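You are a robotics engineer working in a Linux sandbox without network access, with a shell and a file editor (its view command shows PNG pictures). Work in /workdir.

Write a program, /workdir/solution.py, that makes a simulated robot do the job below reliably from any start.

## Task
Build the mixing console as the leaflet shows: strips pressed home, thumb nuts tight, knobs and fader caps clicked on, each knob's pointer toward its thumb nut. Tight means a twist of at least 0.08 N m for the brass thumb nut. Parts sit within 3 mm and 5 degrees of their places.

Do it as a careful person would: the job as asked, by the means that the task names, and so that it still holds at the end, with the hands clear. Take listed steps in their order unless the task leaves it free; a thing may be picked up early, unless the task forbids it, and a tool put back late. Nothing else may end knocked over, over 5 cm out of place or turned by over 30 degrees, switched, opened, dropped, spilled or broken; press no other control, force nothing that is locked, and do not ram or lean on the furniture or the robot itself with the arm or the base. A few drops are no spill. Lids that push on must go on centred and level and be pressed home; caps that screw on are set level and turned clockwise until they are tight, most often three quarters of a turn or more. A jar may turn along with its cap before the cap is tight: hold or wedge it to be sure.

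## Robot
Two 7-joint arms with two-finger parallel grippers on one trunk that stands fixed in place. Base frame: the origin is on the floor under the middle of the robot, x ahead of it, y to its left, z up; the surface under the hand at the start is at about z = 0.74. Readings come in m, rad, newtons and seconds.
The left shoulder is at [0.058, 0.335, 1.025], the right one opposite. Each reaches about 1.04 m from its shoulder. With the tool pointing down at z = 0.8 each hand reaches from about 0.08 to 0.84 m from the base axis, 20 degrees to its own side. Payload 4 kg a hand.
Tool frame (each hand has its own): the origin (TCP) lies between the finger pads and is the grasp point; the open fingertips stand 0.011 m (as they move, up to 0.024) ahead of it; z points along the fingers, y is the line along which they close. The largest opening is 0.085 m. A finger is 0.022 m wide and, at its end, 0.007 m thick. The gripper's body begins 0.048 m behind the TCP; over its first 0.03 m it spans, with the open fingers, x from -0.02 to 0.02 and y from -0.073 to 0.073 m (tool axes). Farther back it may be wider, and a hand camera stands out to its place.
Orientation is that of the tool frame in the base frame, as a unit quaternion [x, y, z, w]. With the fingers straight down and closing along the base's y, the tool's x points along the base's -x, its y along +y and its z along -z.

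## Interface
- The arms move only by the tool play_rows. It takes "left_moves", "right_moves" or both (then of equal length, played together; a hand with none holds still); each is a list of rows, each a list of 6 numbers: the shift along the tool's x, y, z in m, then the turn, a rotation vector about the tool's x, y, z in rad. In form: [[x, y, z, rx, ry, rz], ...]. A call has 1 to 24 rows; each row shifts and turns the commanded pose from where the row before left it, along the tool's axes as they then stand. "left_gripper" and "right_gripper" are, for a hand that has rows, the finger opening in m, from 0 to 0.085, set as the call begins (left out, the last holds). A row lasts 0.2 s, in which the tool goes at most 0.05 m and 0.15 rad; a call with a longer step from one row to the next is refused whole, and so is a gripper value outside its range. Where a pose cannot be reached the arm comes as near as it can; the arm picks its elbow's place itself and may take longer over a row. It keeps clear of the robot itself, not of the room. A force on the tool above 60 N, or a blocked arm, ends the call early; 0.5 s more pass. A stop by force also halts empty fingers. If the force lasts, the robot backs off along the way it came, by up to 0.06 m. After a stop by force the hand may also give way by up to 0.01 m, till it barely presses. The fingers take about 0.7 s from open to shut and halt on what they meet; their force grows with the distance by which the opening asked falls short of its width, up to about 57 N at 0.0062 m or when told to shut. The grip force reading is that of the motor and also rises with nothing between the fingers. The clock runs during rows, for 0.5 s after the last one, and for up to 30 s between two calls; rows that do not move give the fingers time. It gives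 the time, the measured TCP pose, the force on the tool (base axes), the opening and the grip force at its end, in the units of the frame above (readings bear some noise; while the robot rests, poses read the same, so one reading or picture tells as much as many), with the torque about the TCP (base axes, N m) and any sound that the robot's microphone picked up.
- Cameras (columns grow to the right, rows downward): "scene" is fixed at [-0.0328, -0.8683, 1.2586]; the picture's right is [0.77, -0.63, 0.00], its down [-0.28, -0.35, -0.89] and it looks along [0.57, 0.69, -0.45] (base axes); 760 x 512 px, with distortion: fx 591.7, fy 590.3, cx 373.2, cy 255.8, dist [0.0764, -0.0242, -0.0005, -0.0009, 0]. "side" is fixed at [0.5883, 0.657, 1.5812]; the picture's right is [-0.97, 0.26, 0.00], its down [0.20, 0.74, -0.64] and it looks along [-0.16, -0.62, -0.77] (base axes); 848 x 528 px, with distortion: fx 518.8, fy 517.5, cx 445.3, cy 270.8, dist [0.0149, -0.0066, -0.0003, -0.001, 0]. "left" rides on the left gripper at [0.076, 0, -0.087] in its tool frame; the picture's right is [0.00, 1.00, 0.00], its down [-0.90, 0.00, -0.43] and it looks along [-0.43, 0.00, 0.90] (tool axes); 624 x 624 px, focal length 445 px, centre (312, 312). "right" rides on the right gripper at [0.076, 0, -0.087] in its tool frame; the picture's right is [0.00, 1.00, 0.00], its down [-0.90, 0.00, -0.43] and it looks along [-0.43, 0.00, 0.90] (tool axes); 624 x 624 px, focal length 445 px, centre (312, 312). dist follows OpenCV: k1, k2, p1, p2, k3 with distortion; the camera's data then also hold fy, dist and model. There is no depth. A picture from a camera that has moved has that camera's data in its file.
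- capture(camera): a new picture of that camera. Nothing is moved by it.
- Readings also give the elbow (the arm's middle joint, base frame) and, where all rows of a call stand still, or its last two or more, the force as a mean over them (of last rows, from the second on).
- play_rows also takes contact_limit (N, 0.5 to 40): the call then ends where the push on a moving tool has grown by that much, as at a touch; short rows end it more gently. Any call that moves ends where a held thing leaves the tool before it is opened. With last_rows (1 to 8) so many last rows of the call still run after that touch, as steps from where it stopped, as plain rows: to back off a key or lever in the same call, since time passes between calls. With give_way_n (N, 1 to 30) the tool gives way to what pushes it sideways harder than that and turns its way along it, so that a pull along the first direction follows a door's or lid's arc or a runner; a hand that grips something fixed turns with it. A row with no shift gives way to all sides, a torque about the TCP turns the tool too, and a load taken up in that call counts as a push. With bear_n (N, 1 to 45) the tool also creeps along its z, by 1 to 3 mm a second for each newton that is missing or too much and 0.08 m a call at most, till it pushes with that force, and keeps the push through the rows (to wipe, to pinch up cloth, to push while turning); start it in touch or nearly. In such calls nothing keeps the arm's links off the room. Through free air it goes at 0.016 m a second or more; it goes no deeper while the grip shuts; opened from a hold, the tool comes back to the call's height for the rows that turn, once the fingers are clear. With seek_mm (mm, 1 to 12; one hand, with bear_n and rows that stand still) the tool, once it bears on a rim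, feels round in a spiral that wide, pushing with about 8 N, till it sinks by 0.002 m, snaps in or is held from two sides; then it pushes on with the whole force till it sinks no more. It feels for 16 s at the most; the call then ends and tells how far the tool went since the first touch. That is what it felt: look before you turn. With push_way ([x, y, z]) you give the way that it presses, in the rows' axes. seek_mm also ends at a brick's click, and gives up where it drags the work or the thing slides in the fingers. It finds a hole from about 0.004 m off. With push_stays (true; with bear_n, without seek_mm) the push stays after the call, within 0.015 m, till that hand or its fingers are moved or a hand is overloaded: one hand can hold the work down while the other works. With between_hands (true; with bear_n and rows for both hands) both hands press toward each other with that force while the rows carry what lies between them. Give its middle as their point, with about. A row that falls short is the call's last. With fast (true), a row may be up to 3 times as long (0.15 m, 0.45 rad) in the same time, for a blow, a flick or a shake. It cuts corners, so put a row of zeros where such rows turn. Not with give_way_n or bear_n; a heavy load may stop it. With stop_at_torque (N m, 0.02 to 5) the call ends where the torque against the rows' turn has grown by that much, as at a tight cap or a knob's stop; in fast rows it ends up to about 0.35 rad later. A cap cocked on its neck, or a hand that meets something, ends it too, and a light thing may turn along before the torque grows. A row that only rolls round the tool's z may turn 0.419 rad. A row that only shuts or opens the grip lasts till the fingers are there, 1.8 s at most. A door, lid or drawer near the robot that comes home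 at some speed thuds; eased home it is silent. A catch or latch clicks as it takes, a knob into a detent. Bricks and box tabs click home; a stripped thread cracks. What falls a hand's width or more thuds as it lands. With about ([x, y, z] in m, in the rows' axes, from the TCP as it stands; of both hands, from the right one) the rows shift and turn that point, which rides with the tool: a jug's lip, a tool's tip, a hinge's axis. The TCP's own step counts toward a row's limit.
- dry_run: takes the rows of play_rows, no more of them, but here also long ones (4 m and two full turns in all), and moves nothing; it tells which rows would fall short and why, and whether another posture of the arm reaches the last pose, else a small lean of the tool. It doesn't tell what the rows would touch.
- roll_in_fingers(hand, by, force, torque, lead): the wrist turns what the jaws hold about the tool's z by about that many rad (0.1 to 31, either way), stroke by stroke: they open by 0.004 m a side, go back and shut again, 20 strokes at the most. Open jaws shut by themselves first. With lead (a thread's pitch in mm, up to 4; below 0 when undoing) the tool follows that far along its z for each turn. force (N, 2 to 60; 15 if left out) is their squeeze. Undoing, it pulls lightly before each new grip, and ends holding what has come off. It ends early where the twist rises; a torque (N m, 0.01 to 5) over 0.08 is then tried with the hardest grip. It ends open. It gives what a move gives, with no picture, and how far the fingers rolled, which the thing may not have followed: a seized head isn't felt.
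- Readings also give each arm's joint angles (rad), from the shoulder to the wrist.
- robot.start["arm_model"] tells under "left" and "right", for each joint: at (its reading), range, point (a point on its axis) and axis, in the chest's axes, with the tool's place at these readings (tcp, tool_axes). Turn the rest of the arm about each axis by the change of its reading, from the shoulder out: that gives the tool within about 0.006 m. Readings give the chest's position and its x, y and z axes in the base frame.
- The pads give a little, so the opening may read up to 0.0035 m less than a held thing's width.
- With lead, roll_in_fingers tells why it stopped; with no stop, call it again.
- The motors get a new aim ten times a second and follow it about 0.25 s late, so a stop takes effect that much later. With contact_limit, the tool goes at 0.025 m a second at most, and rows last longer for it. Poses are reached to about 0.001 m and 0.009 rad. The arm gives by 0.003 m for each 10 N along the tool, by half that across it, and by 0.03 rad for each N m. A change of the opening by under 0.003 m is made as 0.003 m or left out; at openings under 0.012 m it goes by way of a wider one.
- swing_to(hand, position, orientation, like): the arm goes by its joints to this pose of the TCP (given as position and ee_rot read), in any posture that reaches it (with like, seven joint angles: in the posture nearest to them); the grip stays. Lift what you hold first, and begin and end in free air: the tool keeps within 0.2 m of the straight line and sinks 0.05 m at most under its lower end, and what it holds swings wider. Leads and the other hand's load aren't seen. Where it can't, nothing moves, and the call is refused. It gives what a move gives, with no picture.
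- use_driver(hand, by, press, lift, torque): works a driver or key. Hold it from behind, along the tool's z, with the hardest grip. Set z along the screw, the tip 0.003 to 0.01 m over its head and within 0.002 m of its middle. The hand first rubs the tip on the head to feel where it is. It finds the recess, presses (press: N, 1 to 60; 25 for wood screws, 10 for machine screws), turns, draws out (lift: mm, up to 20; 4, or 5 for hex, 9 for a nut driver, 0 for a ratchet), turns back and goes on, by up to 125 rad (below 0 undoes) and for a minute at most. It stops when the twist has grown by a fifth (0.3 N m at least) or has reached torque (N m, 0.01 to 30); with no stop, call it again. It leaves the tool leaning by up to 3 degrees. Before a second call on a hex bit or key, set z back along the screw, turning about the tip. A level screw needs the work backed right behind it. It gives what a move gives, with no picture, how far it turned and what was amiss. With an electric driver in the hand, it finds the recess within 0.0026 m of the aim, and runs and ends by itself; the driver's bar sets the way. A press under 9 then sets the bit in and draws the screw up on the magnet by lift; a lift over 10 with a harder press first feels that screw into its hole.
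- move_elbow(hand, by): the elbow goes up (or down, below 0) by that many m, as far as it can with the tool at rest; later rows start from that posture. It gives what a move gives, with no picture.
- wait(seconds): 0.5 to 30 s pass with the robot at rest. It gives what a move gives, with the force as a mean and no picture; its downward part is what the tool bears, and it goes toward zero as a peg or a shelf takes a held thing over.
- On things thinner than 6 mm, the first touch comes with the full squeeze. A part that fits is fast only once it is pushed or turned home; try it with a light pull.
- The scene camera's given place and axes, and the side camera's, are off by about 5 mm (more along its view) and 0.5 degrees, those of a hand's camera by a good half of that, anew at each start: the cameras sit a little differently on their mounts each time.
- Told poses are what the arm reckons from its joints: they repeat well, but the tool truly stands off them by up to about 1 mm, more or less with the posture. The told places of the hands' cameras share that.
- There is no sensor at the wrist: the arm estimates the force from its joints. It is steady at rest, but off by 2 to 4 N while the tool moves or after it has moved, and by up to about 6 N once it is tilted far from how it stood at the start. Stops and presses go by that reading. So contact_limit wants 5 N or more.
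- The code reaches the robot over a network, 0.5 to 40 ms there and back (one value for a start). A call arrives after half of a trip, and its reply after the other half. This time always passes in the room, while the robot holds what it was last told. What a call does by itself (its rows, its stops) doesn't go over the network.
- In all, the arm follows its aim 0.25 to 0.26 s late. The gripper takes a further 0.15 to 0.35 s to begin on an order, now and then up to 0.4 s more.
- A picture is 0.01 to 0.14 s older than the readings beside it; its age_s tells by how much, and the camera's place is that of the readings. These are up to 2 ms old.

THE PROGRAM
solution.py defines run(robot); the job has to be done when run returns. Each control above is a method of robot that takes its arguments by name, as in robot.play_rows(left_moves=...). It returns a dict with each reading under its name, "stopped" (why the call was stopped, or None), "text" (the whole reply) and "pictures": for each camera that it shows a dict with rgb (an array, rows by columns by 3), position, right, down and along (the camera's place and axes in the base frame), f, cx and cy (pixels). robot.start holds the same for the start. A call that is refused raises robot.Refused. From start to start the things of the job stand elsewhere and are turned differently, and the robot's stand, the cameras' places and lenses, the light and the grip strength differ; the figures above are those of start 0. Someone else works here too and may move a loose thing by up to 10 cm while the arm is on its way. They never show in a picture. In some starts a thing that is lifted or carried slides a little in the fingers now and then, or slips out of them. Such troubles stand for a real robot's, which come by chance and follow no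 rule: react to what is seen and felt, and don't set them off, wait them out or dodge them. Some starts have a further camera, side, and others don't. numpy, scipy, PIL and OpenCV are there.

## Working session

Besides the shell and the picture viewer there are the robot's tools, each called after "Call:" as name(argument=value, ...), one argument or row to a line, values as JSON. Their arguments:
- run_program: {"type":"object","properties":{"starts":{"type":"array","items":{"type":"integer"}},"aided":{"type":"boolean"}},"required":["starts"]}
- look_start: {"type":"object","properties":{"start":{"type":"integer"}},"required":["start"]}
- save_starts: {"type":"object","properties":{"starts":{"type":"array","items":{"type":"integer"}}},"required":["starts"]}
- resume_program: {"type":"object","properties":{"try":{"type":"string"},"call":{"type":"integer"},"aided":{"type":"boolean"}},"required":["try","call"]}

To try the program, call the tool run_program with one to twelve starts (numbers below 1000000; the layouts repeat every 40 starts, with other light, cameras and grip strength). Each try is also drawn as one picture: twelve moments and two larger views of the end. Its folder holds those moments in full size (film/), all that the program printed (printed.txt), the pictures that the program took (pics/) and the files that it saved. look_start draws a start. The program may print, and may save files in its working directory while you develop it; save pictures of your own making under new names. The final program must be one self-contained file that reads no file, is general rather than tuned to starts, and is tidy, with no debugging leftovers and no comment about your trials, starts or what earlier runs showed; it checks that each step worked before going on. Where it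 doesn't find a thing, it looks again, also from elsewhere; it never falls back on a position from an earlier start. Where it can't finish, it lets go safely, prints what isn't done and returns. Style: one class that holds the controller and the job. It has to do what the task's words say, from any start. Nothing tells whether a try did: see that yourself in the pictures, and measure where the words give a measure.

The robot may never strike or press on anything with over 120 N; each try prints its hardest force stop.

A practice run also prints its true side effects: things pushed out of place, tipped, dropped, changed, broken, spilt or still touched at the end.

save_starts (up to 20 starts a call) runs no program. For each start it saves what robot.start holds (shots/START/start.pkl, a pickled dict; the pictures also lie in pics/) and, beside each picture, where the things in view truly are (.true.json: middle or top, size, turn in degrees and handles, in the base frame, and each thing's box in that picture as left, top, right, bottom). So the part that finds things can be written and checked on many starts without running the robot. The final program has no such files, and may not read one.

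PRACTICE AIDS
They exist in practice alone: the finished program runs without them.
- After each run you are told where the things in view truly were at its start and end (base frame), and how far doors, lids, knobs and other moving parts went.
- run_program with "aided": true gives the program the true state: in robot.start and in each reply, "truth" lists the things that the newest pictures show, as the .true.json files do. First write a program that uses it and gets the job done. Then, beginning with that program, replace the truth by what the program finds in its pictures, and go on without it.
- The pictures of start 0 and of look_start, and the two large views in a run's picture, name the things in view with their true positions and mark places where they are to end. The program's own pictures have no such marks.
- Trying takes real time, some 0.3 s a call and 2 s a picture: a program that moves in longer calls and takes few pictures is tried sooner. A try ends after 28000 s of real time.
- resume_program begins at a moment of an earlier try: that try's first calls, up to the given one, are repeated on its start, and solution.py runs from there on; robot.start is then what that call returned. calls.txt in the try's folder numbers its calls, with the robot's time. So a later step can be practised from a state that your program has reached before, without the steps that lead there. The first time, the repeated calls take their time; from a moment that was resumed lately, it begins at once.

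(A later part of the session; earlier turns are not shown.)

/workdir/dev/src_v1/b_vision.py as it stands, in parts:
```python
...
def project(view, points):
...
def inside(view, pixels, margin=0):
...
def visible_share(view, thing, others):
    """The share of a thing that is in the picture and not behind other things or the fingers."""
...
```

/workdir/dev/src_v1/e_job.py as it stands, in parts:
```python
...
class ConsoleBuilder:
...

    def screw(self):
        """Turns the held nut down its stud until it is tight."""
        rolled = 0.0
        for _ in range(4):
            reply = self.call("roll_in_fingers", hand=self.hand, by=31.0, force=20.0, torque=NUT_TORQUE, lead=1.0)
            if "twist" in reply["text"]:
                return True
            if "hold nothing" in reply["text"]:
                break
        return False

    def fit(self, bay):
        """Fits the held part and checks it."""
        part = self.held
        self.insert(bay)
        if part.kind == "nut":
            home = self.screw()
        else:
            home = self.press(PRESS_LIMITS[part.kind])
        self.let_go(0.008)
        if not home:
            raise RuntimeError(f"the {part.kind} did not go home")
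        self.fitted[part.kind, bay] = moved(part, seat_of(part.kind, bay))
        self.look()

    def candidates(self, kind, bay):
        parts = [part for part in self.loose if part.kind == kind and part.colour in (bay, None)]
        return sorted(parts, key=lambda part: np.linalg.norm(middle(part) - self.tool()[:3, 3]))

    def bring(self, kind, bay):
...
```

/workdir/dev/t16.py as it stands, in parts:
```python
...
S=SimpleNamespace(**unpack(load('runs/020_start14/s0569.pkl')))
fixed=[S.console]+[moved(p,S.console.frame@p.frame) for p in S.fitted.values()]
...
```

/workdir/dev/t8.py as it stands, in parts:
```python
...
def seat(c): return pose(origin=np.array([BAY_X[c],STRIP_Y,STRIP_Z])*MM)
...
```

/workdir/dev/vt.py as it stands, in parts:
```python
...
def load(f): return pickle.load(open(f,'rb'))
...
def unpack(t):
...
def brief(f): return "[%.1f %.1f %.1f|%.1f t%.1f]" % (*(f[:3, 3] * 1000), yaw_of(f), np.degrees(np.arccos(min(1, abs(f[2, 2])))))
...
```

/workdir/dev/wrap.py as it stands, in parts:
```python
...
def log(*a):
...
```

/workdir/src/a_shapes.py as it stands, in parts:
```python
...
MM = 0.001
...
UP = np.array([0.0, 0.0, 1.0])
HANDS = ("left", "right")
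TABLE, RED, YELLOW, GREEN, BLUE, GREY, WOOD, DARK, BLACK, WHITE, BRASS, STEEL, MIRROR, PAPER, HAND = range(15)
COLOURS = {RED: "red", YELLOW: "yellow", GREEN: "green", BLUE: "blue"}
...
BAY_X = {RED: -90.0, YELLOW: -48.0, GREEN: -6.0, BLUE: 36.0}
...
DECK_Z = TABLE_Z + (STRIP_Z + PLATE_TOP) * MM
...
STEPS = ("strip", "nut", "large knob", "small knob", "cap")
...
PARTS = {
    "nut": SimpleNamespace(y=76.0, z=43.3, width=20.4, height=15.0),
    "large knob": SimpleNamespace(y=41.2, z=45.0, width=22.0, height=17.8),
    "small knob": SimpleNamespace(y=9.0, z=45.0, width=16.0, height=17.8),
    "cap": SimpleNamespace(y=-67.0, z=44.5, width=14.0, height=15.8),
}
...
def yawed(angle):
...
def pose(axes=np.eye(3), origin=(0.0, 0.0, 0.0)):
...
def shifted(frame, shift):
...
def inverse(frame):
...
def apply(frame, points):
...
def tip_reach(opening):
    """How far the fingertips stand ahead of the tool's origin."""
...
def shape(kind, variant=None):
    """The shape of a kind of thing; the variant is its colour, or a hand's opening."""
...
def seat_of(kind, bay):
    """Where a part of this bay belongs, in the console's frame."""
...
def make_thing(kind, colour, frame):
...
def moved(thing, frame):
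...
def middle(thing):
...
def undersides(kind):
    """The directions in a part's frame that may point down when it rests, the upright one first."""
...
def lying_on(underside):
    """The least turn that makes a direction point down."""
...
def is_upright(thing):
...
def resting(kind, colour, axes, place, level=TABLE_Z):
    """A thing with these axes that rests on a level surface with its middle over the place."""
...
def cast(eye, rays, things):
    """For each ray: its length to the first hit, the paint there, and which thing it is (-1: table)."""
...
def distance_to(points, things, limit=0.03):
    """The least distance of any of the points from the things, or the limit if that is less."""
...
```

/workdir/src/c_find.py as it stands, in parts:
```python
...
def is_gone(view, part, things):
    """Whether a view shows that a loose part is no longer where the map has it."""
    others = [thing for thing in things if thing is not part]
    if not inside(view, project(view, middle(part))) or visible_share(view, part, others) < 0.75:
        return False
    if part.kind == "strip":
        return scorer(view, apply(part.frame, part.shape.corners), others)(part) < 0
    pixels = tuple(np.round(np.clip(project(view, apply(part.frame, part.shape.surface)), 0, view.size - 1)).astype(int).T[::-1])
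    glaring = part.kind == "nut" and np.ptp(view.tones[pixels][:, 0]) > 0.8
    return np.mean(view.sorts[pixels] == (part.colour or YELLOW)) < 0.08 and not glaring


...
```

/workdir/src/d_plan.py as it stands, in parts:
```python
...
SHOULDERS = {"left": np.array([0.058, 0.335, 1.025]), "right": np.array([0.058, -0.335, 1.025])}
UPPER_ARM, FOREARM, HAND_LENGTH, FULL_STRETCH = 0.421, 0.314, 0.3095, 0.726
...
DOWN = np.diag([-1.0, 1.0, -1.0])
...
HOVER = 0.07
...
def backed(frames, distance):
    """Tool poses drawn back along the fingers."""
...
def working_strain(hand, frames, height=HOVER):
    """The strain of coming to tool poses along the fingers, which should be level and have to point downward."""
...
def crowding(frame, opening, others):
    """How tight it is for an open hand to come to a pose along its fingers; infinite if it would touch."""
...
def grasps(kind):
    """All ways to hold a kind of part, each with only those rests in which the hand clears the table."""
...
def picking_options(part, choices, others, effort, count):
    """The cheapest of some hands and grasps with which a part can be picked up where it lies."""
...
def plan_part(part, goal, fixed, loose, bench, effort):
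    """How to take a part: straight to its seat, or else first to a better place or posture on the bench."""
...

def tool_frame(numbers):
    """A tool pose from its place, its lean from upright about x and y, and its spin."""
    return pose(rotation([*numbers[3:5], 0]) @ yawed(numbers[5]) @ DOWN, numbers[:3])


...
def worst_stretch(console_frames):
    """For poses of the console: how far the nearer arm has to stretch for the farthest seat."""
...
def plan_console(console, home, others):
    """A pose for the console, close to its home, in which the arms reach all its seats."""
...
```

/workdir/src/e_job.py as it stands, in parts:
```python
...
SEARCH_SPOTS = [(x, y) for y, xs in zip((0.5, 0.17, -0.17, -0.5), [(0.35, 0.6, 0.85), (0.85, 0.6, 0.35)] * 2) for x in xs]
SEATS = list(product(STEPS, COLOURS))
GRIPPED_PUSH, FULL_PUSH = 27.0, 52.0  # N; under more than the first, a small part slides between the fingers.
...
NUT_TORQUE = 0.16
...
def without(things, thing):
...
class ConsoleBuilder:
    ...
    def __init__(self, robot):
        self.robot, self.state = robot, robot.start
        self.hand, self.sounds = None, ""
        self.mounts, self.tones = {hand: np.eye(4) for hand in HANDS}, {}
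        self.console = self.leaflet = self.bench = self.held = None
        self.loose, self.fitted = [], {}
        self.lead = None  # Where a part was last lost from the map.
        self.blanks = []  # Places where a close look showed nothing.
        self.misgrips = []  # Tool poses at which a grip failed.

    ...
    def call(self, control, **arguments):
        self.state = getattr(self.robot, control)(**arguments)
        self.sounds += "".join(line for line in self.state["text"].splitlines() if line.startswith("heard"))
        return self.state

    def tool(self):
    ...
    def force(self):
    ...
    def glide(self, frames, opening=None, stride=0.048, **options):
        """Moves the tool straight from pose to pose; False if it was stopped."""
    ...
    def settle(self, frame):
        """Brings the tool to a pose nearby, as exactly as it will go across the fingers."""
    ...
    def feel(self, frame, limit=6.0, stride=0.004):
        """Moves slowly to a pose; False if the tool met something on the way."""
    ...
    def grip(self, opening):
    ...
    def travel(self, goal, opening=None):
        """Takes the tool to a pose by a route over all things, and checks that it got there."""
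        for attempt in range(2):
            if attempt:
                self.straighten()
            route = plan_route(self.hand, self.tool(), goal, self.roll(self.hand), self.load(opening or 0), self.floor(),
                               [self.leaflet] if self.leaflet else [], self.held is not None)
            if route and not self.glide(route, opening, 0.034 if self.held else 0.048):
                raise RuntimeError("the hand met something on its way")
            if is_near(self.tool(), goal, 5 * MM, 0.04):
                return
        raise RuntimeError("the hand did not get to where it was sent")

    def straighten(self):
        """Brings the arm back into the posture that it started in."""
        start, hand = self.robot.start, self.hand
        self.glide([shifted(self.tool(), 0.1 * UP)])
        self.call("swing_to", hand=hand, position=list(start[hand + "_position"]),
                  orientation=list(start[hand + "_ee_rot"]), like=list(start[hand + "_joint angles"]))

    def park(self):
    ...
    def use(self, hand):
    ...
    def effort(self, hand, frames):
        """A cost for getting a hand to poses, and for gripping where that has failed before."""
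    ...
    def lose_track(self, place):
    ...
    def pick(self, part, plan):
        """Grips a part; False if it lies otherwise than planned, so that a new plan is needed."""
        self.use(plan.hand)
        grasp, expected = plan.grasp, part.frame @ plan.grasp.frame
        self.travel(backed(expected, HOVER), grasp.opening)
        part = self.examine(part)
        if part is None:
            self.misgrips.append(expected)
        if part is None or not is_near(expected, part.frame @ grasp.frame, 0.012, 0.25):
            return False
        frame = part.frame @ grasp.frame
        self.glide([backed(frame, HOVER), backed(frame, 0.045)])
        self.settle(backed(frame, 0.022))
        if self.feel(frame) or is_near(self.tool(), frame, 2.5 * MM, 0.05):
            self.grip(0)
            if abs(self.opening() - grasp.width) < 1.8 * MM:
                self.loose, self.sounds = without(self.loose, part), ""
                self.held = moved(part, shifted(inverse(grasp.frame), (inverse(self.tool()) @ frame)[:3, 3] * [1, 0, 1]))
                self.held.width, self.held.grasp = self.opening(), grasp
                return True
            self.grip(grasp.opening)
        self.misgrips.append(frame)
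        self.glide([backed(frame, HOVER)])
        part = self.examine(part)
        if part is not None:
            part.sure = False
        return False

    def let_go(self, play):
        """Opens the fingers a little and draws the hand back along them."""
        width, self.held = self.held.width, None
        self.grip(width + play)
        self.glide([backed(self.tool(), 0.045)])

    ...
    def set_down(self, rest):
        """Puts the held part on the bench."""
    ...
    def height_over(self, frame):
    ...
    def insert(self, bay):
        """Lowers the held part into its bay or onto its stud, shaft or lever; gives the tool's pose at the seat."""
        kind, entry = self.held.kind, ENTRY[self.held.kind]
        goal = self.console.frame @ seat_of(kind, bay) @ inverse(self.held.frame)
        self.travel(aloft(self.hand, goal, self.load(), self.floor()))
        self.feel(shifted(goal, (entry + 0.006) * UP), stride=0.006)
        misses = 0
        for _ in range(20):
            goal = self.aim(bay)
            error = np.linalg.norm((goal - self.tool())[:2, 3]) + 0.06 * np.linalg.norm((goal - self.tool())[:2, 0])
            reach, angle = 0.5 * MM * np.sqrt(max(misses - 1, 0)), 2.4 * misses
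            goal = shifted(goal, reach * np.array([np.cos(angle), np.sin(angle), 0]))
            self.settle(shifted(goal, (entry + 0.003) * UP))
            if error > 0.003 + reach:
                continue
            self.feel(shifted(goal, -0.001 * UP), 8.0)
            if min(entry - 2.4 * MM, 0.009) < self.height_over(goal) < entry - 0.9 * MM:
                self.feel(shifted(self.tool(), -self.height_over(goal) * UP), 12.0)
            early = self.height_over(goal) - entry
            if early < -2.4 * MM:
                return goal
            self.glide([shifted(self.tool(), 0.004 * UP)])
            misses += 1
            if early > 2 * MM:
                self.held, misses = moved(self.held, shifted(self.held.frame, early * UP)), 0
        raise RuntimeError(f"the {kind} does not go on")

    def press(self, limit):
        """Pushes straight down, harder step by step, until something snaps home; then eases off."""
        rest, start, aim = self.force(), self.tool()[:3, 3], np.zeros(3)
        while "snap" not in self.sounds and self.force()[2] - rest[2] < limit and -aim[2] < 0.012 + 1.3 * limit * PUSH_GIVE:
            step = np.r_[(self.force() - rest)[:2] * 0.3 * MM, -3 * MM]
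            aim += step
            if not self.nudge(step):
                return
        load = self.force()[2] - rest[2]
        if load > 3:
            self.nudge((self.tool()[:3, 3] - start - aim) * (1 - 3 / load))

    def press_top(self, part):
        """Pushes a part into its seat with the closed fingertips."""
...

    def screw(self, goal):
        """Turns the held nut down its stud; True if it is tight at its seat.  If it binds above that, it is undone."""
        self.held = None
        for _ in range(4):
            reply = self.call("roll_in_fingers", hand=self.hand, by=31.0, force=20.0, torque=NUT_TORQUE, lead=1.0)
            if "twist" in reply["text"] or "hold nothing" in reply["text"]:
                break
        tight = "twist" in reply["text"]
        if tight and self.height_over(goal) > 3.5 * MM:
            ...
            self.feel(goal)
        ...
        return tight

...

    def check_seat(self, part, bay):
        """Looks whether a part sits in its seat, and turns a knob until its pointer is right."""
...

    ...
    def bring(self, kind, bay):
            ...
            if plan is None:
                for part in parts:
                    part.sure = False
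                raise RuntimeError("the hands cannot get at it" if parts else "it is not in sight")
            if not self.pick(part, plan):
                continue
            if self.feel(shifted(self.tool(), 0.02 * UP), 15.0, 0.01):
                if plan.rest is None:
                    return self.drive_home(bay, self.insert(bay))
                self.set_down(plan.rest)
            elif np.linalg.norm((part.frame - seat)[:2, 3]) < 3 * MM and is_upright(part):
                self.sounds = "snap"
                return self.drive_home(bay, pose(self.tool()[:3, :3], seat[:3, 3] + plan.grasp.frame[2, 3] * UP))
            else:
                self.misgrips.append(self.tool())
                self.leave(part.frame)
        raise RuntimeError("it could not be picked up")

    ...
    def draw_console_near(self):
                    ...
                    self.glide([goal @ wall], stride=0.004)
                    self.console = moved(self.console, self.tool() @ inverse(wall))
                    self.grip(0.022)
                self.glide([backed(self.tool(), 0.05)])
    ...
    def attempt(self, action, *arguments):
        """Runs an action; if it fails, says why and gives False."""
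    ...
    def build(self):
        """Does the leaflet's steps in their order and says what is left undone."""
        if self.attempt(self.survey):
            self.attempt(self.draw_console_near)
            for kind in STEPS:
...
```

```bash
cd /workdir; cat dev/t16.py; cat dev/t13.py; cat dev/x2.py; cat dev/build.py; cat dev/wrap.py
```

```text
exec(open('/workdir/dev/vt.py').read())
S=SimpleNamespace(**unpack(load('runs/020_start14/s0569.pkl')))
fixed=[S.console]+[moved(p,S.console.frame@p.frame) for p in S.fitted.values()]
part=[p for p in S.loose if p.kind=='small knob' and p.colour==2][0]
print(brief(inverse(S.console.frame)@part.frame), apply(inverse(S.console.frame),middle(part)))
R=[]
for g in grasps(part.kind):
    f=part.frame@g.frame
    if not g.rests or min(working_strain(h,f) for h in HANDS)==np.inf: continue
    pts=np.vstack([apply(backed(f,b),shape('hand',g.opening).surface) for b in (0,0.012,0.03,HOVER)])
    R.append((distance_to(pts,fixed,0.012)*1000,g.cost,g.opening,brief(f)))
for r in sorted(R,reverse=True)[:8]: print(r)
# planner test: random dropped poses on the table and on the console
exec(open('/workdir/dev/vt.py').read())
rng=np.random.default_rng(int(sys.argv[1]))
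for run in sys.argv[2:]:
    S=SimpleNamespace(**unpack(load(run+'/map.pkl')))
    if worst_stretch(S.console.frame)>FULL_STRETCH-0.004: S.console=moved(S.console,plan_console(S.console,S.console.frame,S.loose))
    fitted=[]; out=[]; t0=time.time()
    for kind,bay in product(STEPS,COLOURS):
        part=[p for p in S.loose if p.kind==kind and p.colour in(bay,None)][0]; goal=S.console.frame@seat_of(kind,bay)
        S.loose=[p for p in S.loose if p is not part]; fixed=[S.console,S.leaflet]+fitted
        for trial in range(2):
            for _ in range(500):
                U=undersides(kind); u=U[rng.integers(len(U))]; on=trial==1 and kind!='strip'
                place=apply(S.console.frame,np.r_[rng.uniform(-.1,.1),rng.uniform(-.08,.09),0]) if on else (middle(part)+middle(S.console))/2+rng.normal(0,.07,3)
                q=resting(kind,part.colour,yawed(rng.uniform(0,6.3))@lying_on(u),place,DECK_Z+0.0003 if on else TABLE_Z)
                if distance_to(apply(q.frame,q.shape.surface),fixed+S.loose)>0 and 0.25<place[0]: break
            txt='C' if on else 'T'; txt+='%+d:'%round(q.frame[2,2]); q0=q
            for k in range(6):
                plan=plan_part(q,goal,fixed,S.loose+[q],S.bench,lambda h,f:0)
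                if plan is None: txt+='FAIL:%s:%s'%(kind,brief(inverse(S.console.frame)@q.frame)); break
                tilt=np.degrees(np.arccos(min(1,-(q.frame@plan.grasp.frame)[2,2])))
                txt+=plan.hand[0]+('%d'%round(tilt) if tilt>2 else '')+('n' if plan.grasp.opening-plan.grasp.width<0.008 else '')
                if plan.rest is None: break
                txt+='>'; q=moved(q,plan.rest)
            if k==5: pickle.dump((q.kind,q.colour,q.frame,goal,[(t.kind,t.colour,t.frame) for t in fixed],[(t.kind,t.colour,t.frame) for t in S.loose],S.bench),open("/tmp/loop.pkl","wb"))
            out.append(txt)
        fitted.append(moved(part,goal))
    print(run,' '.join(out),'%.1fs'%(time.time()-t0))
def MAIN(d):
    global GRIPPED_PUSH
    d.survey()
    aim0 = d.aim; err = [0]
    def aim(bay):
        g = aim0(bay); seat = g @ d.held.frame
        return seat @ pose(yawed(np.radians(err[0]))) @ inverse(d.held.frame)
    d.aim = aim
    d.attempt(d.bring, "strip", RED)
    for kind, e, push in (("large knob", 12, 27), ("small knob", -9, 8), ("cap", 0, 8)):
        err[0], GRIPPED_PUSH = e, push
        if not d.attempt(d.bring, kind, RED): d.attempt(d.back_off)
    d.park()
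import sys,glob,os
src=''.join(open(f).read() for f in sorted(glob.glob('/workdir/src/?_*.py')))
if len(sys.argv)>1:
    src+=open('/workdir/dev/wrap.py').read()
    if len(sys.argv)>2: src+='SAVED=%r\n'%open(sys.argv[2],'rb').read()+'def restore(d):\n    vars(d).update(unpack(pickle.loads(SAVED)))\n'
    src+=open(sys.argv[1]).read() if os.path.exists(sys.argv[1]) else 'def MAIN(d):\n    '+sys.argv[1].replace('\\n','\n    ')+'\n'
compile(src,'solution.py','exec')
open('/workdir/solution.py','w').write(src); print(len(src.splitlines()),'lines')


import pickle, time, traceback, sys
np.set_printoptions(suppress=True, linewidth=220, precision=1)
LOG = open("log.txt", "w")
def log(*a):
    print(*a, file=LOG); LOG.flush()
def yaw_of(f): return np.degrees(np.arctan2(-f[0, 1], f[1, 1]))
def brief(f): return "[%.1f %.1f %.1f|%.1f t%.1f]" % (*(f[:3, 3] * 1000), yaw_of(f), np.degrees(np.arccos(min(1, abs(f[2, 2])))))
def pack(t):
    if isinstance(t, SimpleNamespace): return {k: pack(v) for k, v in vars(t).items() if k != "shape"} | {"_thing": 1}
    if isinstance(t, list): return [pack(x) for x in t]
    if isinstance(t, dict): return {k: pack(v) for k, v in t.items()}
    return t
def unpack(t):
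    if isinstance(t, dict) and "_thing" in t: return SimpleNamespace(**{k: unpack(v) for k, v in t.items() if k != "_thing"}, **({"shape": shape(t["kind"], t["colour"])} if "kind" in t else {}))
    if isinstance(t, list): return [unpack(x) for x in t]
    if isinstance(t, dict): return {k: unpack(v) for k, v in t.items()}
    return t
_fit_edges = fit_edges
def fit_edges(views, group, others, slack, *a, **k):
    r = _fit_edges(views, group, others, slack, *a, **k)
    log("      fit", group[0].kind, r.shift * 1000, r.count, "%.2f" % r.share)
    return r
class Dev(ConsoleBuilder):
    calls = 0; pics = 0; t0 = time.time()
    def snapshot(self): return pack({k: v for k, v in vars(self).items() if k not in ("robot", "state") and not callable(v)})
    def call(self, control, **a):
        r = super().call(control, **a); self.calls += 1; h = self.hand
        extra = [l[:110] for l in r["text"].split("\n") if l and not l.startswith(("left", "right", "chest", "time_s", "truth"))]
        log("   c%d t%.0f %s n%d %s" % (self.calls, r["time_s"], h[0], len(a.get(h + "_moves", [])), "L" if "contact_limit" in a else ""), brief(self.tool()), "w%.1f" % (r[h + "_width"] * 1000), self.force(), "q%.1f,%.1f,%.1f r%.2f/%.2f" % (*r[h + "_joint angles"][:3], self.roll(h), posture(h, self.tool()).roll), extra or "")
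        return r
    def picture(self):
        o = self.robot.capture(camera=self.hand); p = o["pictures"][self.hand]; self.calls += 1; self.pics += 1
        hand = make_thing("hand", self.opening(), self.tool())
        pickle.dump(dict(pic={k: v for k, v in p.items() if k != "rgb"}, png=cv2.imencode(".png", p["rgb"])[1], tool=self.tool(), opening=self.opening(), state=self.snapshot(), truth=o.get("truth"), by=sys._getframe(2).f_code.co_name), open("v%03d.pkl" % self.pics, "wb"))
        log("   c%d PIC v%03d" % (self.calls, self.pics), sys._getframe(2).f_code.co_name)
        return p, hand
    def bring(self, kind, bay):
        log("== bring", kind, COLOURS[bay], "call", self.calls, "real %.0f" % (time.time() - self.t0))
        pickle.dump(self.snapshot(), open("s%04d.pkl" % self.calls, "wb"))
        try: return super().bring(kind, bay)
        except Exception as e:
            log("!! ", repr(e)); raise
    def pick(self, part, plan):
        log(" pick", part.kind, brief(part.frame), plan.hand, "tool", brief(part.frame @ plan.grasp.frame), "rest", None if plan.rest is None else brief(plan.rest))
        r = super().pick(part, plan)
        if not r: log(" REPLAN")
        return r
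    def aim(self, bay):
        g = super().aim(bay)
        log("  aim", None if g is None else (brief(g), "held", brief(self.held.frame)))
        return g
    def inspect(self, part):
        log(" INSPECT", part.kind, part.colour, brief(part.frame), part.sure, "%.2f" % part.doubt)
        n = list(self.loose); super().inspect(part)
        log(" inspected", [(p.kind, p.colour, brief(p.frame)) for p in self.loose if not any(p is q for q in n)])
    def take_in(self, views):
        n = list(self.loose); t = time.process_time(); super().take_in(views)
        d = lambda a, b: [(p.kind, p.colour, brief(p.frame), bool(p.sure), round(p.doubt, 2)) for p in a if not any(p is q for q in b)]
        if d(n, self.loose) or d(self.loose, n): log("  take_in %.1fs" % (time.process_time() - t), "-", d(n, self.loose), "+", d(self.loose, n))
    def examine(self, part):
        r = super().examine(part); log("  examine", r and brief(r.frame)); return r
    def attempt(self, action, *arguments):
        def logged(*a):
            try: return action(*a)
            except (RuntimeError, self.robot.Refused) as e:
                log("!! attempt", action.__name__, repr(e)); raise
        return super().attempt(logged, *arguments)
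    def twist(self, frame, width, angle):
        log(" TWIST %.1f" % np.degrees(angle)); print("twist %.1f" % np.degrees(angle)); return super().twist(frame, width, angle)
    def press_top(self, part):
        log(" PRESS_TOP"); return super().press_top(part)
    def survey(self):
        super().survey()
        log("survey", brief(self.console.frame), self.leaflet and brief(self.leaflet.frame), len(self.loose), {h: (m[:3, 3] * 1000, rotation_vector(m[:3, :3]) * 1000) for h, m in self.mounts.items()})
        pickle.dump(self.snapshot(), open("map.pkl", "wb"))
        print("survey", len(self.loose), "t", self.state["time_s"], "real %.0f" % (time.time() - self.t0))
def run(robot):
    d = Dev(robot)
    try:
        MAIN(d)
    except Exception:
        log(traceback.format_exc()); print(traceback.format_exc()[-700:])
    print("t", d.state["time_s"], "real %.0f" % (time.time() - d.t0), "calls", d.calls)
```

```bash
cd /workdir; cp -r src /tmp/src_bak_$(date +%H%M); python3 - <<'E'
import re
p='src/e_job.py'; s=open(p).read()
def rep(a,b,cnt=1):
    global s
    assert s.count(a)==cnt,(s.count(a),a)
    s=s.replace(a,b)
rep('''self.hand, self.sounds = None, ""''','''self.hand, self.snapped = None, False''')
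rep('''        self.sounds += "".join(line for line in self.state["text"].splitlines() if line.startswith("heard"))
''','''        self.snapped |= any(line.startswith("heard") and "snap" in line for line in self.state["text"].splitlines())
''')
rep('''            if attempt:
                self.straighten()
''','''            if attempt or self.state[self.hand + "_joint angles"][1] < 0:
                self.straighten()
''')
rep('''        """Brings the arm back into the posture that it started in."""
        start, hand = self.robot.start, self.hand
        self.glide([shifted(self.tool(), 0.1 * UP)])
        self.call("swing_to", hand=hand, position=list(start[hand + "_position"]),
                  orientation=list(start[hand + "_ee_rot"]), like=list(start[hand + "_joint angles"]))
''','''        """Brings the arm into the posture that the plans assume, high over the bench."""
        side = np.sign(SHOULDERS[self.hand][1])
        frame = tool_frame([0.56, side * 0.3, 1.1, 0, 0, side * 0.9])
        self.glide([shifted(self.tool(), np.clip(frame[2, 3] - self.tool()[2, 3], 0, 0.15) * UP)])
        self.call("swing_to", hand=self.hand, position=frame[:3, 3].tolist(), like=ELBOW_UP,
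                  orientation=Rotation.from_matrix(frame[:3, :3]).as_quat().tolist())
''')
rep('''SEATS = list(''','''ELBOW_UP = [0.0, 0.5, 0.0, 1.5, 0.0, 1.2, 2.2]
SEATS = list(''')
rep('''self.loose, self.sounds = without(self.loose, part), ""''','''self.loose, self.snapped = without(self.loose, part), False''')
rep('''        """Lowers the held part into its bay or onto its stud, shaft or lever; gives the tool's pose at the seat."""''',
    '''        """Lowers the held part into its bay or onto its stud, shaft or lever, and pushes on what snaps in."""''')
rep('''        misses = 0
        for _ in range(20):''','''        entered, misses = min(entry - 2.4 * MM, 0.009), 0
        for _ in range(20):''')
rep('''            if min(entry - 2.4 * MM, 0.009) < self.height_over(goal) < entry - 0.9 * MM:''','''            if entered < self.height_over(goal) < entry - 0.9 * MM:''')
rep('''            early = self.height_over(goal) - entry
            if early < -2.4 * MM:
                return goal
            self.glide([shifted(self.tool(), 0.004 * UP)])
''','''            if self.height_over(goal) < entered:
                if kind == "nut":
                    return
                self.press(FULL_PUSH if kind == "strip" else GRIPPED_PUSH)
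                if self.snapped or self.height_over(goal) < 3.5 * MM:
                    return
            early = self.height_over(goal) - entry
            self.glide([shifted(self.tool(), (0.004 + max(-early, 0)) * UP)])
''')
rep('''while "snap" not in self.sounds and self.force()''','''while not self.snapped and self.force()''')
a=s.index('    def screw(self, goal):'); b=s.index('    def check_seat(')
s=s[:a]+'''    def screw(self):
        """Turns the held nut down its stud and lets go; True if it is tight."""
        self.held = None
        for _ in range(4):
            text = self.call("roll_in_fingers", hand=self.hand, by=31.0, force=20.0, torque=NUT_TORQUE, lead=1.0)["text"]
            tight = "rose to the torque" in text
            if tight or "hold nothing" in text:
                break
        self.grip(PARTS["nut"].width * MM + 0.008)
        self.glide([backed(self.tool(), 0.045)])
        return tight

    def drive_home(self, bay):
        """Lets go of the held part, which sits on its seat, once it is screwed or pressed home, and checks it."""
        part = moved(self.held, self.console.frame @ seat_of(self.held.kind, bay))
        if part.kind == "nut":
            home = self.screw()
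        else:
            self.let_go(0.008)
            if not self.snapped:
                self.press_top(part)
            home = self.snapped
        if not home:
            part.sure = False
            self.loose.append(part)
            raise RuntimeError(f"the {part.kind} did not go home")
        self.check_seat(part, bay)

'''+s[b:]
rep('''                for part in parts:
                    part.sure = False
                raise RuntimeError("the hands cannot get at it" if parts else "it is not in sight")
            if not self.pick(part, plan):
                continue
            if self.feel(shifted(self.tool(), 0.02 * UP), 15.0, 0.01):
                if plan.rest is None:
                    return self.drive_home(bay, self.insert(bay))
                self.set_down(plan.rest)
            elif np.linalg.norm((part.frame - seat)[:2, 3]) < 3 * MM and is_upright(part):
                self.sounds = "snap"
                return self.drive_home(bay, pose(self.tool()[:3, :3], seat[:3, 3] + plan.grasp.frame[2, 3] * UP))
''','''                for part in parts:
                    part.sure = False
                if not any(self.drag(part) for part in parts):
                    raise RuntimeError("the hands cannot get at it" if parts else "it is not in sight")
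            elif not self.pick(part, plan):
                continue
            elif self.feel(shifted(self.tool(), 0.02 * UP), 15.0, 0.01):
                if plan.rest is None:
                    self.insert(bay)
                    return self.drive_home(bay)
                self.set_down(plan.rest)
            elif np.linalg.norm((part.frame - seat)[:2, 3]) < 3 * MM and is_upright(part):
                self.snapped = True  # It lies in its seat and holds against a pull.
                return self.drive_home(bay)
''')
rep('''    def let_go(self, play):''','''    def drag(self, part):
        """Slides a hemmed-in part into the open, with the closed fingertips on it; False if there is no way."""
        plan = plan_drag(part, self.fixed() + without(self.loose, part), self.effort)
        if plan is None:
            return False
        self.use(plan.hand)
        self.travel(backed(plan.touch, HOVER), 0)
        self.settle(backed(plan.touch, 0.012))
        self.feel(backed(plan.touch, -0.003))
        start = self.tool()
        self.feel(shifted(start, plan.shift - MM * UP), 12.0)
        part.frame = shifted(part.frame, (self.tool() - start)[:3, 3] * [1, 1, 0])
        self.lose_track(middle(part))
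        self.glide([backed(self.tool(), HOVER)])
        return True

    def let_go(self, play):''')
rep('''                    self.console = moved(self.console, self.tool() @ inverse(wall))
''','''                    self.console = moved(self.console, goal)
''')
rep('''        if self.attempt(self.survey):
''','''        if self.attempt(self.survey) or self.attempt(self.park) and self.attempt(self.survey):
''')
open(p,'w').write(s)

p='src/d_plan.py'; s=open(p).read()
rep('''def tool_frame(numbers):''','''def plan_drag(part, others, effort):
    """Where closed fingertips touch a part, and a shift on its level after which it could be gripped."""
    body = apply(part.frame, part.shape.surface)
    top = np.r_[middle(part)[:2], body[:, 2].max() + tip_reach(0)]
    touches = [pose(yawed(yaw) @ DOWN, top + aside * yawed(yaw)[:, axis])
               for yaw, aside, axis in product(np.radians(range(0, 360, 15)), (0, -0.005, 0.005), (0, 1))]
    grips = [(grasp.cost, hand, grasp) for grasp, hand in product(grasps(part.kind), HANDS)
             if grasp.rests and (part.frame @ grasp.frame)[2, 2] < -0.9]
    ways = []
    for heading, reach in product(np.radians(range(0, 360, 10)), (0.012, 0.024, 0.036, 0.05)):
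        steps = np.outer(np.linspace(0, reach, 6), yawed(heading)[:, 0])
        after = moved(part, shifted(part.frame, steps[-1]))
        drop = cast(middle(after), -UP[None], others)[0][0] - (middle(part)[2] - body[:, 2].min())
        if drop < 5 * MM and distance_to((body + steps[1:, None]).reshape(-1, 3) + MM * UP, others) > -MM:
            ways += [(cost + 40 * reach, steps) for cost, _, _ in picking_options(after, grips, others, effort, 1)]
    for _, steps in sorted(ways, key=lambda way: way[0]):
        rooms = [max(crowding(shifted(touch, step), 0, others) for step in steps) for touch in touches]
        cost, hand, index = min((rooms[index] + 200 * np.linalg.norm(touch[:3, 3] - top) + effort(hand, touch)
                                 + working_strain(hand, touch), hand, index)
                                for index, touch in enumerate(touches) for hand in HANDS)
        if cost < np.inf:
            return SimpleNamespace(hand=hand, touch=touches[index], shift=steps[-1])
    return None


def tool_frame(numbers):''')
open(p,'w').write(s)

p='src/c_find.py'; s=open(p).read()
rep('''    if not inside(view, project(view, middle(part))) or visible_share(view, part, others) < 0.75:
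        return False
''','''    near = np.linalg.norm(middle(part) - view.frame[:3, 3]) < 0.55
    if not near or not inside(view, project(view, middle(part))) or visible_share(view, part, others) < 0.75:
        return False
''')
open(p,'w').write(s)
E
grep -n "sounds" src/*.py dev/*.py | head; python3 dev/build.py; cat dev/vt.py | head -30
cat >> dev/t16.py <<'E'
t0=time.time(); pl=plan_drag(part,fixed+[p for p in S.loose if p is not part],lambda h,f:0)
print(time.time()-t0, pl and (pl.hand,brief(inverse(S.console.frame)@pl.touch),pl.shift@S.console.frame[:3,:3]))
E
python3 dev/t16.py
```

```text
dev/sol_017.py:1263:        self.hand, self.sounds = None, ""
dev/sol_017.py:1275:        self.sounds += "".join(line for line in self.state["text"].splitlines() if line.startswith("heard"))
dev/sol_017.py:1593:                self.loose, self.sounds = without(self.loose, part), ""
dev/sol_017.py:1698:        while "snap" not in self.sounds and self.force()[2] - rest[2] < limit and -aim[2] < 0.012 + 1.3 * limit * PUSH_GIVE:
dev/sol_017.py:1741:            if "snap" not in self.sounds:
dev/sol_017.py:1743:            home = "snap" in self.sounds
dev/sol_017.py:1795:                self.sounds = "snap"
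1912 lines
import sys,pickle,glob,json,time
exec(''.join(open(f'/workdir/src/{n}.py').read() for n in ('a_shapes','b_vision','c_find','d_plan')))
np.set_printoptions(suppress=True,linewidth=200,precision=3)
def load(f): return pickle.load(open(f,'rb'))
def view_of(pic,tone,mount=np.eye(4),hand=None):
    if 'tcp' in pic:
        p,R=pic['tcp']; h=hand or ('left' if np.allclose(pic['reading']['left_position'],p) else 'right'); w=pic['reading'][h+'_width']
    else: p,R,w=pic['_tcp']
    return make_view(pic,mount,tone,make_thing('hand',round(max(w,0),3),pose(R,p)))
def overlay(view,things,others=(),scale=2,reach=3,crop=None):
    im=cv2.resize(view.rgb.astype(np.uint8)[:,:,::-1],None,fx=scale,fy=scale,interpolation=cv2.INTER_CUBIC)
    for t in things:
        e=find_edges(view,[t],[o for o in list(things)+list(others) if o is not t],reach)
        for p,f,g in zip(project(view,e.points),e.found,e.good):
            q=tuple(int(v) for v in np.round(((p+0.5)*scale-0.5)*16)); 
            ok=g and np.linalg.norm(p-f)<1.2
            cv2.circle(im,q,14,(0,255,0) if ok else (255,0,255),-1,cv2.LINE_AA,4)
    return im
def survey_pics(s):
    st=load(f'/workdir/shots/{s}/start.pkl'); out={}
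    for h in HANDS:
        p=dict(st['pictures'][h]); p['_tcp']=(np.array(st[h+'_position']),Rotation.from_quat(st[h+'_ee_rot']).as_matrix(),0.085)
        out[h]=[p]+[load(f'/workdir/runs/008_start{s}/s{k}{h[0]}.pkl') for k in range(3)]
    return out
def truth(s):
    return json.load(open(f'/workdir/shots/{s}/pics/000_scene.true.json'))['things']
PAL=np.array([[200,180,130],[255,0,0],[255,255,0],[0,200,0],[0,0,255],[170,170,200],[120,50,20],[40,40,40]],np.uint8)
def unpack(t):
    if isinstance(t, dict) and "_thing" in t: return SimpleNamespace(**{k: unpack(v) for k, v in t.items() if k != "_thing"}, **({"shape": shape(t["kind"], t["colour"])} if "kind" in t else {}))
    if isinstance(t, list): return [unpack(x) for x in t]
[-30.9 1.6 60.9|126.6 t89.9] [-0.036  0.009  0.061]
(np.float64(-0.188595389489293), 3.0, 0.024, '[623.8 10.3 825.3|35.1 t0.3]')
(np.float64(-0.188595389489293), 3.0, 0.024, '[623.8 10.3 825.3|-144.9 t0.3]')
(np.float64(-0.2244503334121895), 3.0, 0.024, '[623.8 10.3 821.3|35.1 t0.3]')
(np.float64(-0.2244503334121895), 3.0, 0.024, '[623.8 10.3 821.3|-144.9 t0.3]')
(np.float64(-0.4064638628870237), 3.0, 0.024, '[617.6 6.0 826.3|35.1 t15.0]')
(np.float64(-0.4064638628870237), 3.0, 0.024, '[617.6 6.0 826.3|-144.9 t15.0]')
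(np.float64(-0.4099157326381371), 3.0, 0.024, '[614.8 4.0 822.1|35.1 t30.0]')
(np.float64(-0.4099157326381371), 3.0, 0.024, '[614.8 4.0 822.1|-144.9 t30.0]')
46.859511613845825 ('left', '[-35.1 9.6 93.0|55.8 t0.9]', array([ 0.008,  0.009, -0.   ]))
```

```bash
cd /workdir; sed -i 's/(part.frame @ grasp.frame)\[2, 2\] < -0.9\]/(part.frame @ grasp.frame)[2, 2] < -0.97]/; s/product(np.radians(range(0, 360, 10)), (0.012/product(np.radians(range(0, 360, 15)), (0.012/' src/d_plan.py; nproc
cat > dev/t17.py <<'E'
# planner test: random dropped poses on the console, with drag
exec(open('/workdir/dev/vt.py').read())
rng=np.random.default_rng(int(sys.argv[1]))
for run in sys.argv[2:]:
    S=SimpleNamespace(**unpack(load(run+'/map.pkl')))
    if worst_stretch(S.console.frame)>FULL_STRETCH-0.004: S.console=moved(S.console,plan_console(S.console,S.console.frame,S.loose))
    fitted=[]; out=[]; t0=time.time()
    for kind,bay in product(STEPS,COLOURS):
        part=[p for p in S.loose if p.kind==kind and p.colour in(bay,None)][0]; goal=S.console.frame@seat_of(kind,bay)
        S.loose=[p for p in S.loose if p is not part]; fixed=[S.console,S.leaflet]+fitted
        for trial in range(2 if kind!='strip' else 0):
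            for _ in range(500):
                U=undersides(kind); u=U[rng.integers(len(U))]
                place=apply(S.console.frame,np.r_[rng.uniform(-.1,BAY_X[bay]*MM+.01),rng.uniform(-.08,.09),0])
                q=resting(kind,part.colour,yawed(rng.uniform(0,6.3))@lying_on(u),place,DECK_Z+0.0003)
                if distance_to(apply(q.frame,q.shape.surface),fixed+S.loose)>-0.0002 and 0.25<place[0]: break
            txt='%+d:'%round(q.frame[2,2])
            plan=plan_part(q,goal,fixed,S.loose+[q],S.bench,lambda h,f:0)
            if plan is None:
                t1=time.time(); d=plan_drag(q,fixed+S.loose,lambda h,f:0)
                txt+='NOPLAN:%s:%s:'%(kind,np.round(apply(inverse(S.console.frame),middle(q))*1000)[:2])+('NODRAG' if d is None else 'drag%s'%np.round(d.shift@S.console.frame[:3,:3]*1000)[:2])+'(%.0fs)'%(time.time()-t1)
                if d is not None and plan_part(moved(q,shifted(q.frame,d.shift)),goal,fixed,S.loose,S.bench,lambda h,f:0) is None: txt+='STILL'
            out.append(txt)
        fitted.append(moved(part,goal))
    print(run,' '.join(out),'%.1fs'%(time.time()-t0))
E
(python3 dev/t17.py 1 runs/020_start1 & python3 dev/t17.py 2 runs/020_start14 & python3 dev/t17.py 3 runs/020_start9 & python3 dev/t17.py 4 runs/020_start23; wait)
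```

```text
2
runs/020_start23 -1: -1: +0:NOPLAN:nut:[-71. -18.]:drag[ 20. -30.](48s) +1: +1: +1: -1: +0: -1: -1: -1: +0: -1: +1: +0: +1: -1: +1: +1: +1: -1: -1: -1: -1: +0: +1: +0: -1: +1:NOPLAN:cap:[-22. -27.]:drag[ 20. -30.](54s) +1:NOPLAN:cap:[-23.  22.]:NODRAG(18s) -1: +0:NOPLAN:cap:[-65.  28.]:NODRAG(15s) 403.4s
runs/020_start9 -1: +1: -1: +1: +0: +0: +1: +0: +0: +0: +0: +0: -1: +0: +0: -1:NOPLAN:large knob:[-22.  70.]:NODRAG(45s) +0: +1: +0: +1: -1: +0:NOPLAN:small knob:[-66.  34.]:NODRAG(11s) +0:NOPLAN:small knob:[15.  2.]:drag[ 0. 12.](44s) +1: -1: +0: -1: -1: +1:NOPLAN:cap:[-25. -29.]:drag[ 25. -26.](52s) -1: +1:NOPLAN:cap:[-28.  18.]:NODRAG(21s) +0:NOPLAN:cap:[-28.  -3.]:drag[ -6. -10.](29s) 496.3s
Still running in the background as job /tmp/bash_jobs.1000/c91db1bbfd02 (pid 5954).
```

```bash
cd /workdir; kill -- -$(cat /tmp/bash_jobs.1000/c91db1bbfd02/pid) 2>/dev/null; sed -i 's/(0.012, 0.024, 0.036, 0.05)):/(0.012, 0.024, 0.036, 0.05, 0.065, 0.08)):/; s/np.linspace(0, reach, 6), yawed(heading)/np.arange(0, reach + MM, 0.006), yawed(heading)/' src/d_plan.py; sed -i 's/(0.012, 0.024, 0.036, 0.05, 0.065, 0.08)):/np.arange(0.012, 0.09, 0.012)):/' src/d_plan.py
sed -n '/^def plan_drag/,/^def tool_frame/p' src/d_plan.py
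cat > dev/t18.py <<'E'
exec(open('/workdir/dev/vt.py').read())
S=SimpleNamespace(**unpack(load('runs/020_start9/map.pkl')))
fitted=[make_thing(k,None if k=='nut' else b,S.console.frame@seat_of(k,b)) for k in STEPS[:4] for b in COLOURS]
fixed=[S.console]+fitted
rng=np.random.default_rng(0)
for x,y in ((-23,22),(-65,28),(-28,18),(-27,35),(-27,68),(15,2)):
    for _ in range(500):
        U=undersides('cap'); u=U[rng.integers(len(U))]
        q=resting('cap',RED,yawed(rng.uniform(0,6.3))@lying_on(u),apply(S.console.frame,np.array([x,y,0])*MM),DECK_Z+0.0003)
        if distance_to(apply(q.frame,q.shape.surface),fixed)>-0.0002: break
    else: print(x,y,'no pose'); continue
    t1=time.time(); d=plan_drag(q,fixed,lambda h,f:0)
    print(x,y,brief(inverse(S.console.frame)@q.frame),d and np.round(d.shift@S.console.frame[:3,:3]*1000),time.time()-t1)
E
python3 dev/t18.py
```

```text
def plan_drag(part, others, effort):
    """Where closed fingertips touch a part, and a shift on its level after which it could be gripped."""
    body = apply(part.frame, part.shape.surface)
    top = np.r_[middle(part)[:2], body[:, 2].max() + tip_reach(0)]
    touches = [pose(yawed(yaw) @ DOWN, top + aside * yawed(yaw)[:, axis])
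               for yaw, aside, axis in product(np.radians(range(0, 360, 15)), (0, -0.005, 0.005), (0, 1))]
    grips = [(grasp.cost, hand, grasp) for grasp, hand in product(grasps(part.kind), HANDS)
             if grasp.rests and (part.frame @ grasp.frame)[2, 2] < -0.97]
    ways = []
    for heading, reach in product(np.radians(range(0, 360, 15)), np.arange(0.012, 0.09, 0.012)):
        steps = np.outer(np.arange(0, reach + MM, 0.006), yawed(heading)[:, 0])
        after = moved(part, shifted(part.frame, steps[-1]))
        drop = cast(middle(after), -UP[None], others)[0][0] - (middle(part)[2] - body[:, 2].min())
        if drop < 5 * MM and distance_to((body + steps[1:, None]).reshape(-1, 3) + MM * UP, others) > -MM:
            ways += [(cost + 40 * reach, steps) for cost, _, _ in picking_options(after, grips, others, effort, 1)]
    for _, steps in sorted(ways, key=lambda way: way[0]):
        rooms = [max(crowding(shifted(touch, step), 0, others) for step in steps) for touch in touches]
        cost, hand, index = min((rooms[index] + 200 * np.linalg.norm(touch[:3, 3] - top) + effort(hand, touch)
                                 + working_strain(hand, touch), hand, index)
                                for index, touch in enumerate(touches) for hand in HANDS)
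        if cost < np.inf:
            return SimpleNamespace(hand=hand, touch=touches[index], shift=steps[-1])
    return None


def tool_frame(numbers):
-23 22 [-23.0 22.0 69.3|7.0 t0.0] [ -3. -12.   0.] 18.913450002670288
-65 28 [-57.3 30.0 65.4|157.4 t90.0] [ -0. -48.   0.] 14.282982110977173
-28 18 [-28.0 18.0 53.5|23.2 t0.0] [ -1. -72.   0.] 43.12973237037659
-27 35 [-27.0 35.0 53.5|59.1 t0.0] [ -1. -72.   0.] 13.904557228088379
-27 68 [-28.0 60.1 65.4|157.4 t90.0] [ -1. -84.   0.] 14.235088348388672
15 2 [7.3 -0.2 65.4|157.4 t90.0] [  6. -23.   0.] 24.008111238479614
```

```bash
cd /workdir; cat > dev/x3.py <<'E'
def MAIN(d):
    restore(d)
    d.survey = lambda: None
    d.draw_console_near = lambda: None
    d.build()
E
python3 - <<'E'
s=open('/workdir/dev/wrap.py').read()
if 'def drag' not in s:
    s=s.replace('''    def press_top(self, part):''','''    def drag(self, part):
        log(" DRAG", part.kind, brief(part.frame)); r = super().drag(part); log(" dragged", r, brief(part.frame)); print("drag", r); return r
    def straighten(self):
        log(" STRAIGHTEN"); return super().straighten()
    def press_top(self, part):''')
    open('/workdir/dev/wrap.py','w').write(s)
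E
python3 dev/build.py dev/x3.py runs/020_start14/s0569.pkl; grep -n "== bring" runs/020_start14/log.txt | tail -9; sed -n 566,572p runs/020_start14/calls.txt | cut -c1-150
```

```text
2009 lines
619:== bring large knob blue call 449 real 1742
657:== bring small knob red call 475 real 1780
700:== bring small knob yellow call 502 real 1817
774:== bring small knob yellow call 562 real 1899
786:== bring small knob yellow call 569 real 1926
798:== bring small knob yellow call 576 real 1951
810:== bring small knob yellow call 583 real 1974
822:== bring small knob green call 590 real 1998
880:== bring small knob blue call 630 real 2063
566 1542.4 s capture
567 1546.8 s play_rows
568 1546.8 s capture
569 1557.8 s play_rows
570 1559.2 s play_rows
571 1559.2 s capture
572 1563.5 s play_rows
```

Call:
resume_program(
  try="runs/020_start14",
  call=569,
)

```text
start 14: the program ran to its end; ended at 2029 s after 308 calls; force stops 0; side effects: none; picture: runs/021_start14/film.png
truly, at the start (base frame, m): console frame middle [0.686, 0.01, 0.772], turned 3.0 degrees; red channel strip middle [0.724, -0.243, 0.772], turned -90.0 degrees; yellow channel strip middle [0.625, 0.176, 0.772], turned -79.0 degrees; green channel strip middle [0.739, 0.262, 0.772], turned -93.0 degrees; blue channel strip middle [0.673, -0.163, 0.76], turned -83.0 degrees; brass thumb nut middle [0.514, -0.291, 0.747], turned -103.0 degrees; brass thumb nut middle [0.856, -0.286, 0.747], turned -172.0 degrees; brass thumb nut middle [0.575, 0.444, 0.747], turned -34.0 degrees; brass thumb nut middle [0.802, 0.181, 0.747], turned -48.0 degrees; large red knob middle [0.748, 0.423, 0.749], turned -24.0 degrees; large yellow knob middle [0.714, -0.458, 0.749], turned -85.0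 degrees; large green knob middle [0.55, -0.359, 0.749], turned -43.0 degrees; large blue knob middle [0.487, 0.219, 0.749], turned -168.0 degrees; small red knob middle [0.476, 0.284, 0.749], turned -167.0 degrees; small yellow knob middle [0.808, -0.358, 0.749], turned 141.0 degrees; small green knob middle [0.788, -0.414, 0.749], turned 179.0 degrees
truly, at the end (base frame, m): console frame middle [0.655, 0.001, 0.772], turned 4.0 degrees; red channel strip middle [0.564, 0.002, 0.783], turned 5.0 degrees; yellow channel strip middle [0.606, 0.006, 0.783], turned 4.0 degrees; green channel strip middle [0.649, 0.008, 0.782], turned 4.0 degrees; blue channel strip middle [0.69, 0.012, 0.783], turned 4.0 degrees; brass thumb nut middle [0.643, 0.085, 0.801], turned -95.0 degrees; brass thumb nut middle [0.684, 0.088, 0.801], turned -120.0 degrees; brass thumb nut middle [0.601, 0.081, 0.801], turned -29.0 degrees; brass thumb nut middle [0.559, 0.078, 0.801], turned -44.0 degrees; large red knob middle [0.561, 0.043, 0.804], turned 4.0 degrees; large yellow knob middle [0.603, 0.046, 0.804], turned 5.0 degrees; large green knob middle [0.646, 0.049, 0.804], turned 4.0 degrees; large blue knob middle [0.687, 0.053, 0.804], turned 5.0 degrees; small red knob middle [0.564, 0.011, 0.804], turned 4.0 degrees; small yellow knob middle [0.606, 0.015, 0.804], turned 4.0 degrees; small green knob middle [0.648, 0.017, 0.804], turned 4.0 degrees
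drag True
green cap: the cap has slipped
The console is built.
t 2029.4 real 1697 calls 877
```

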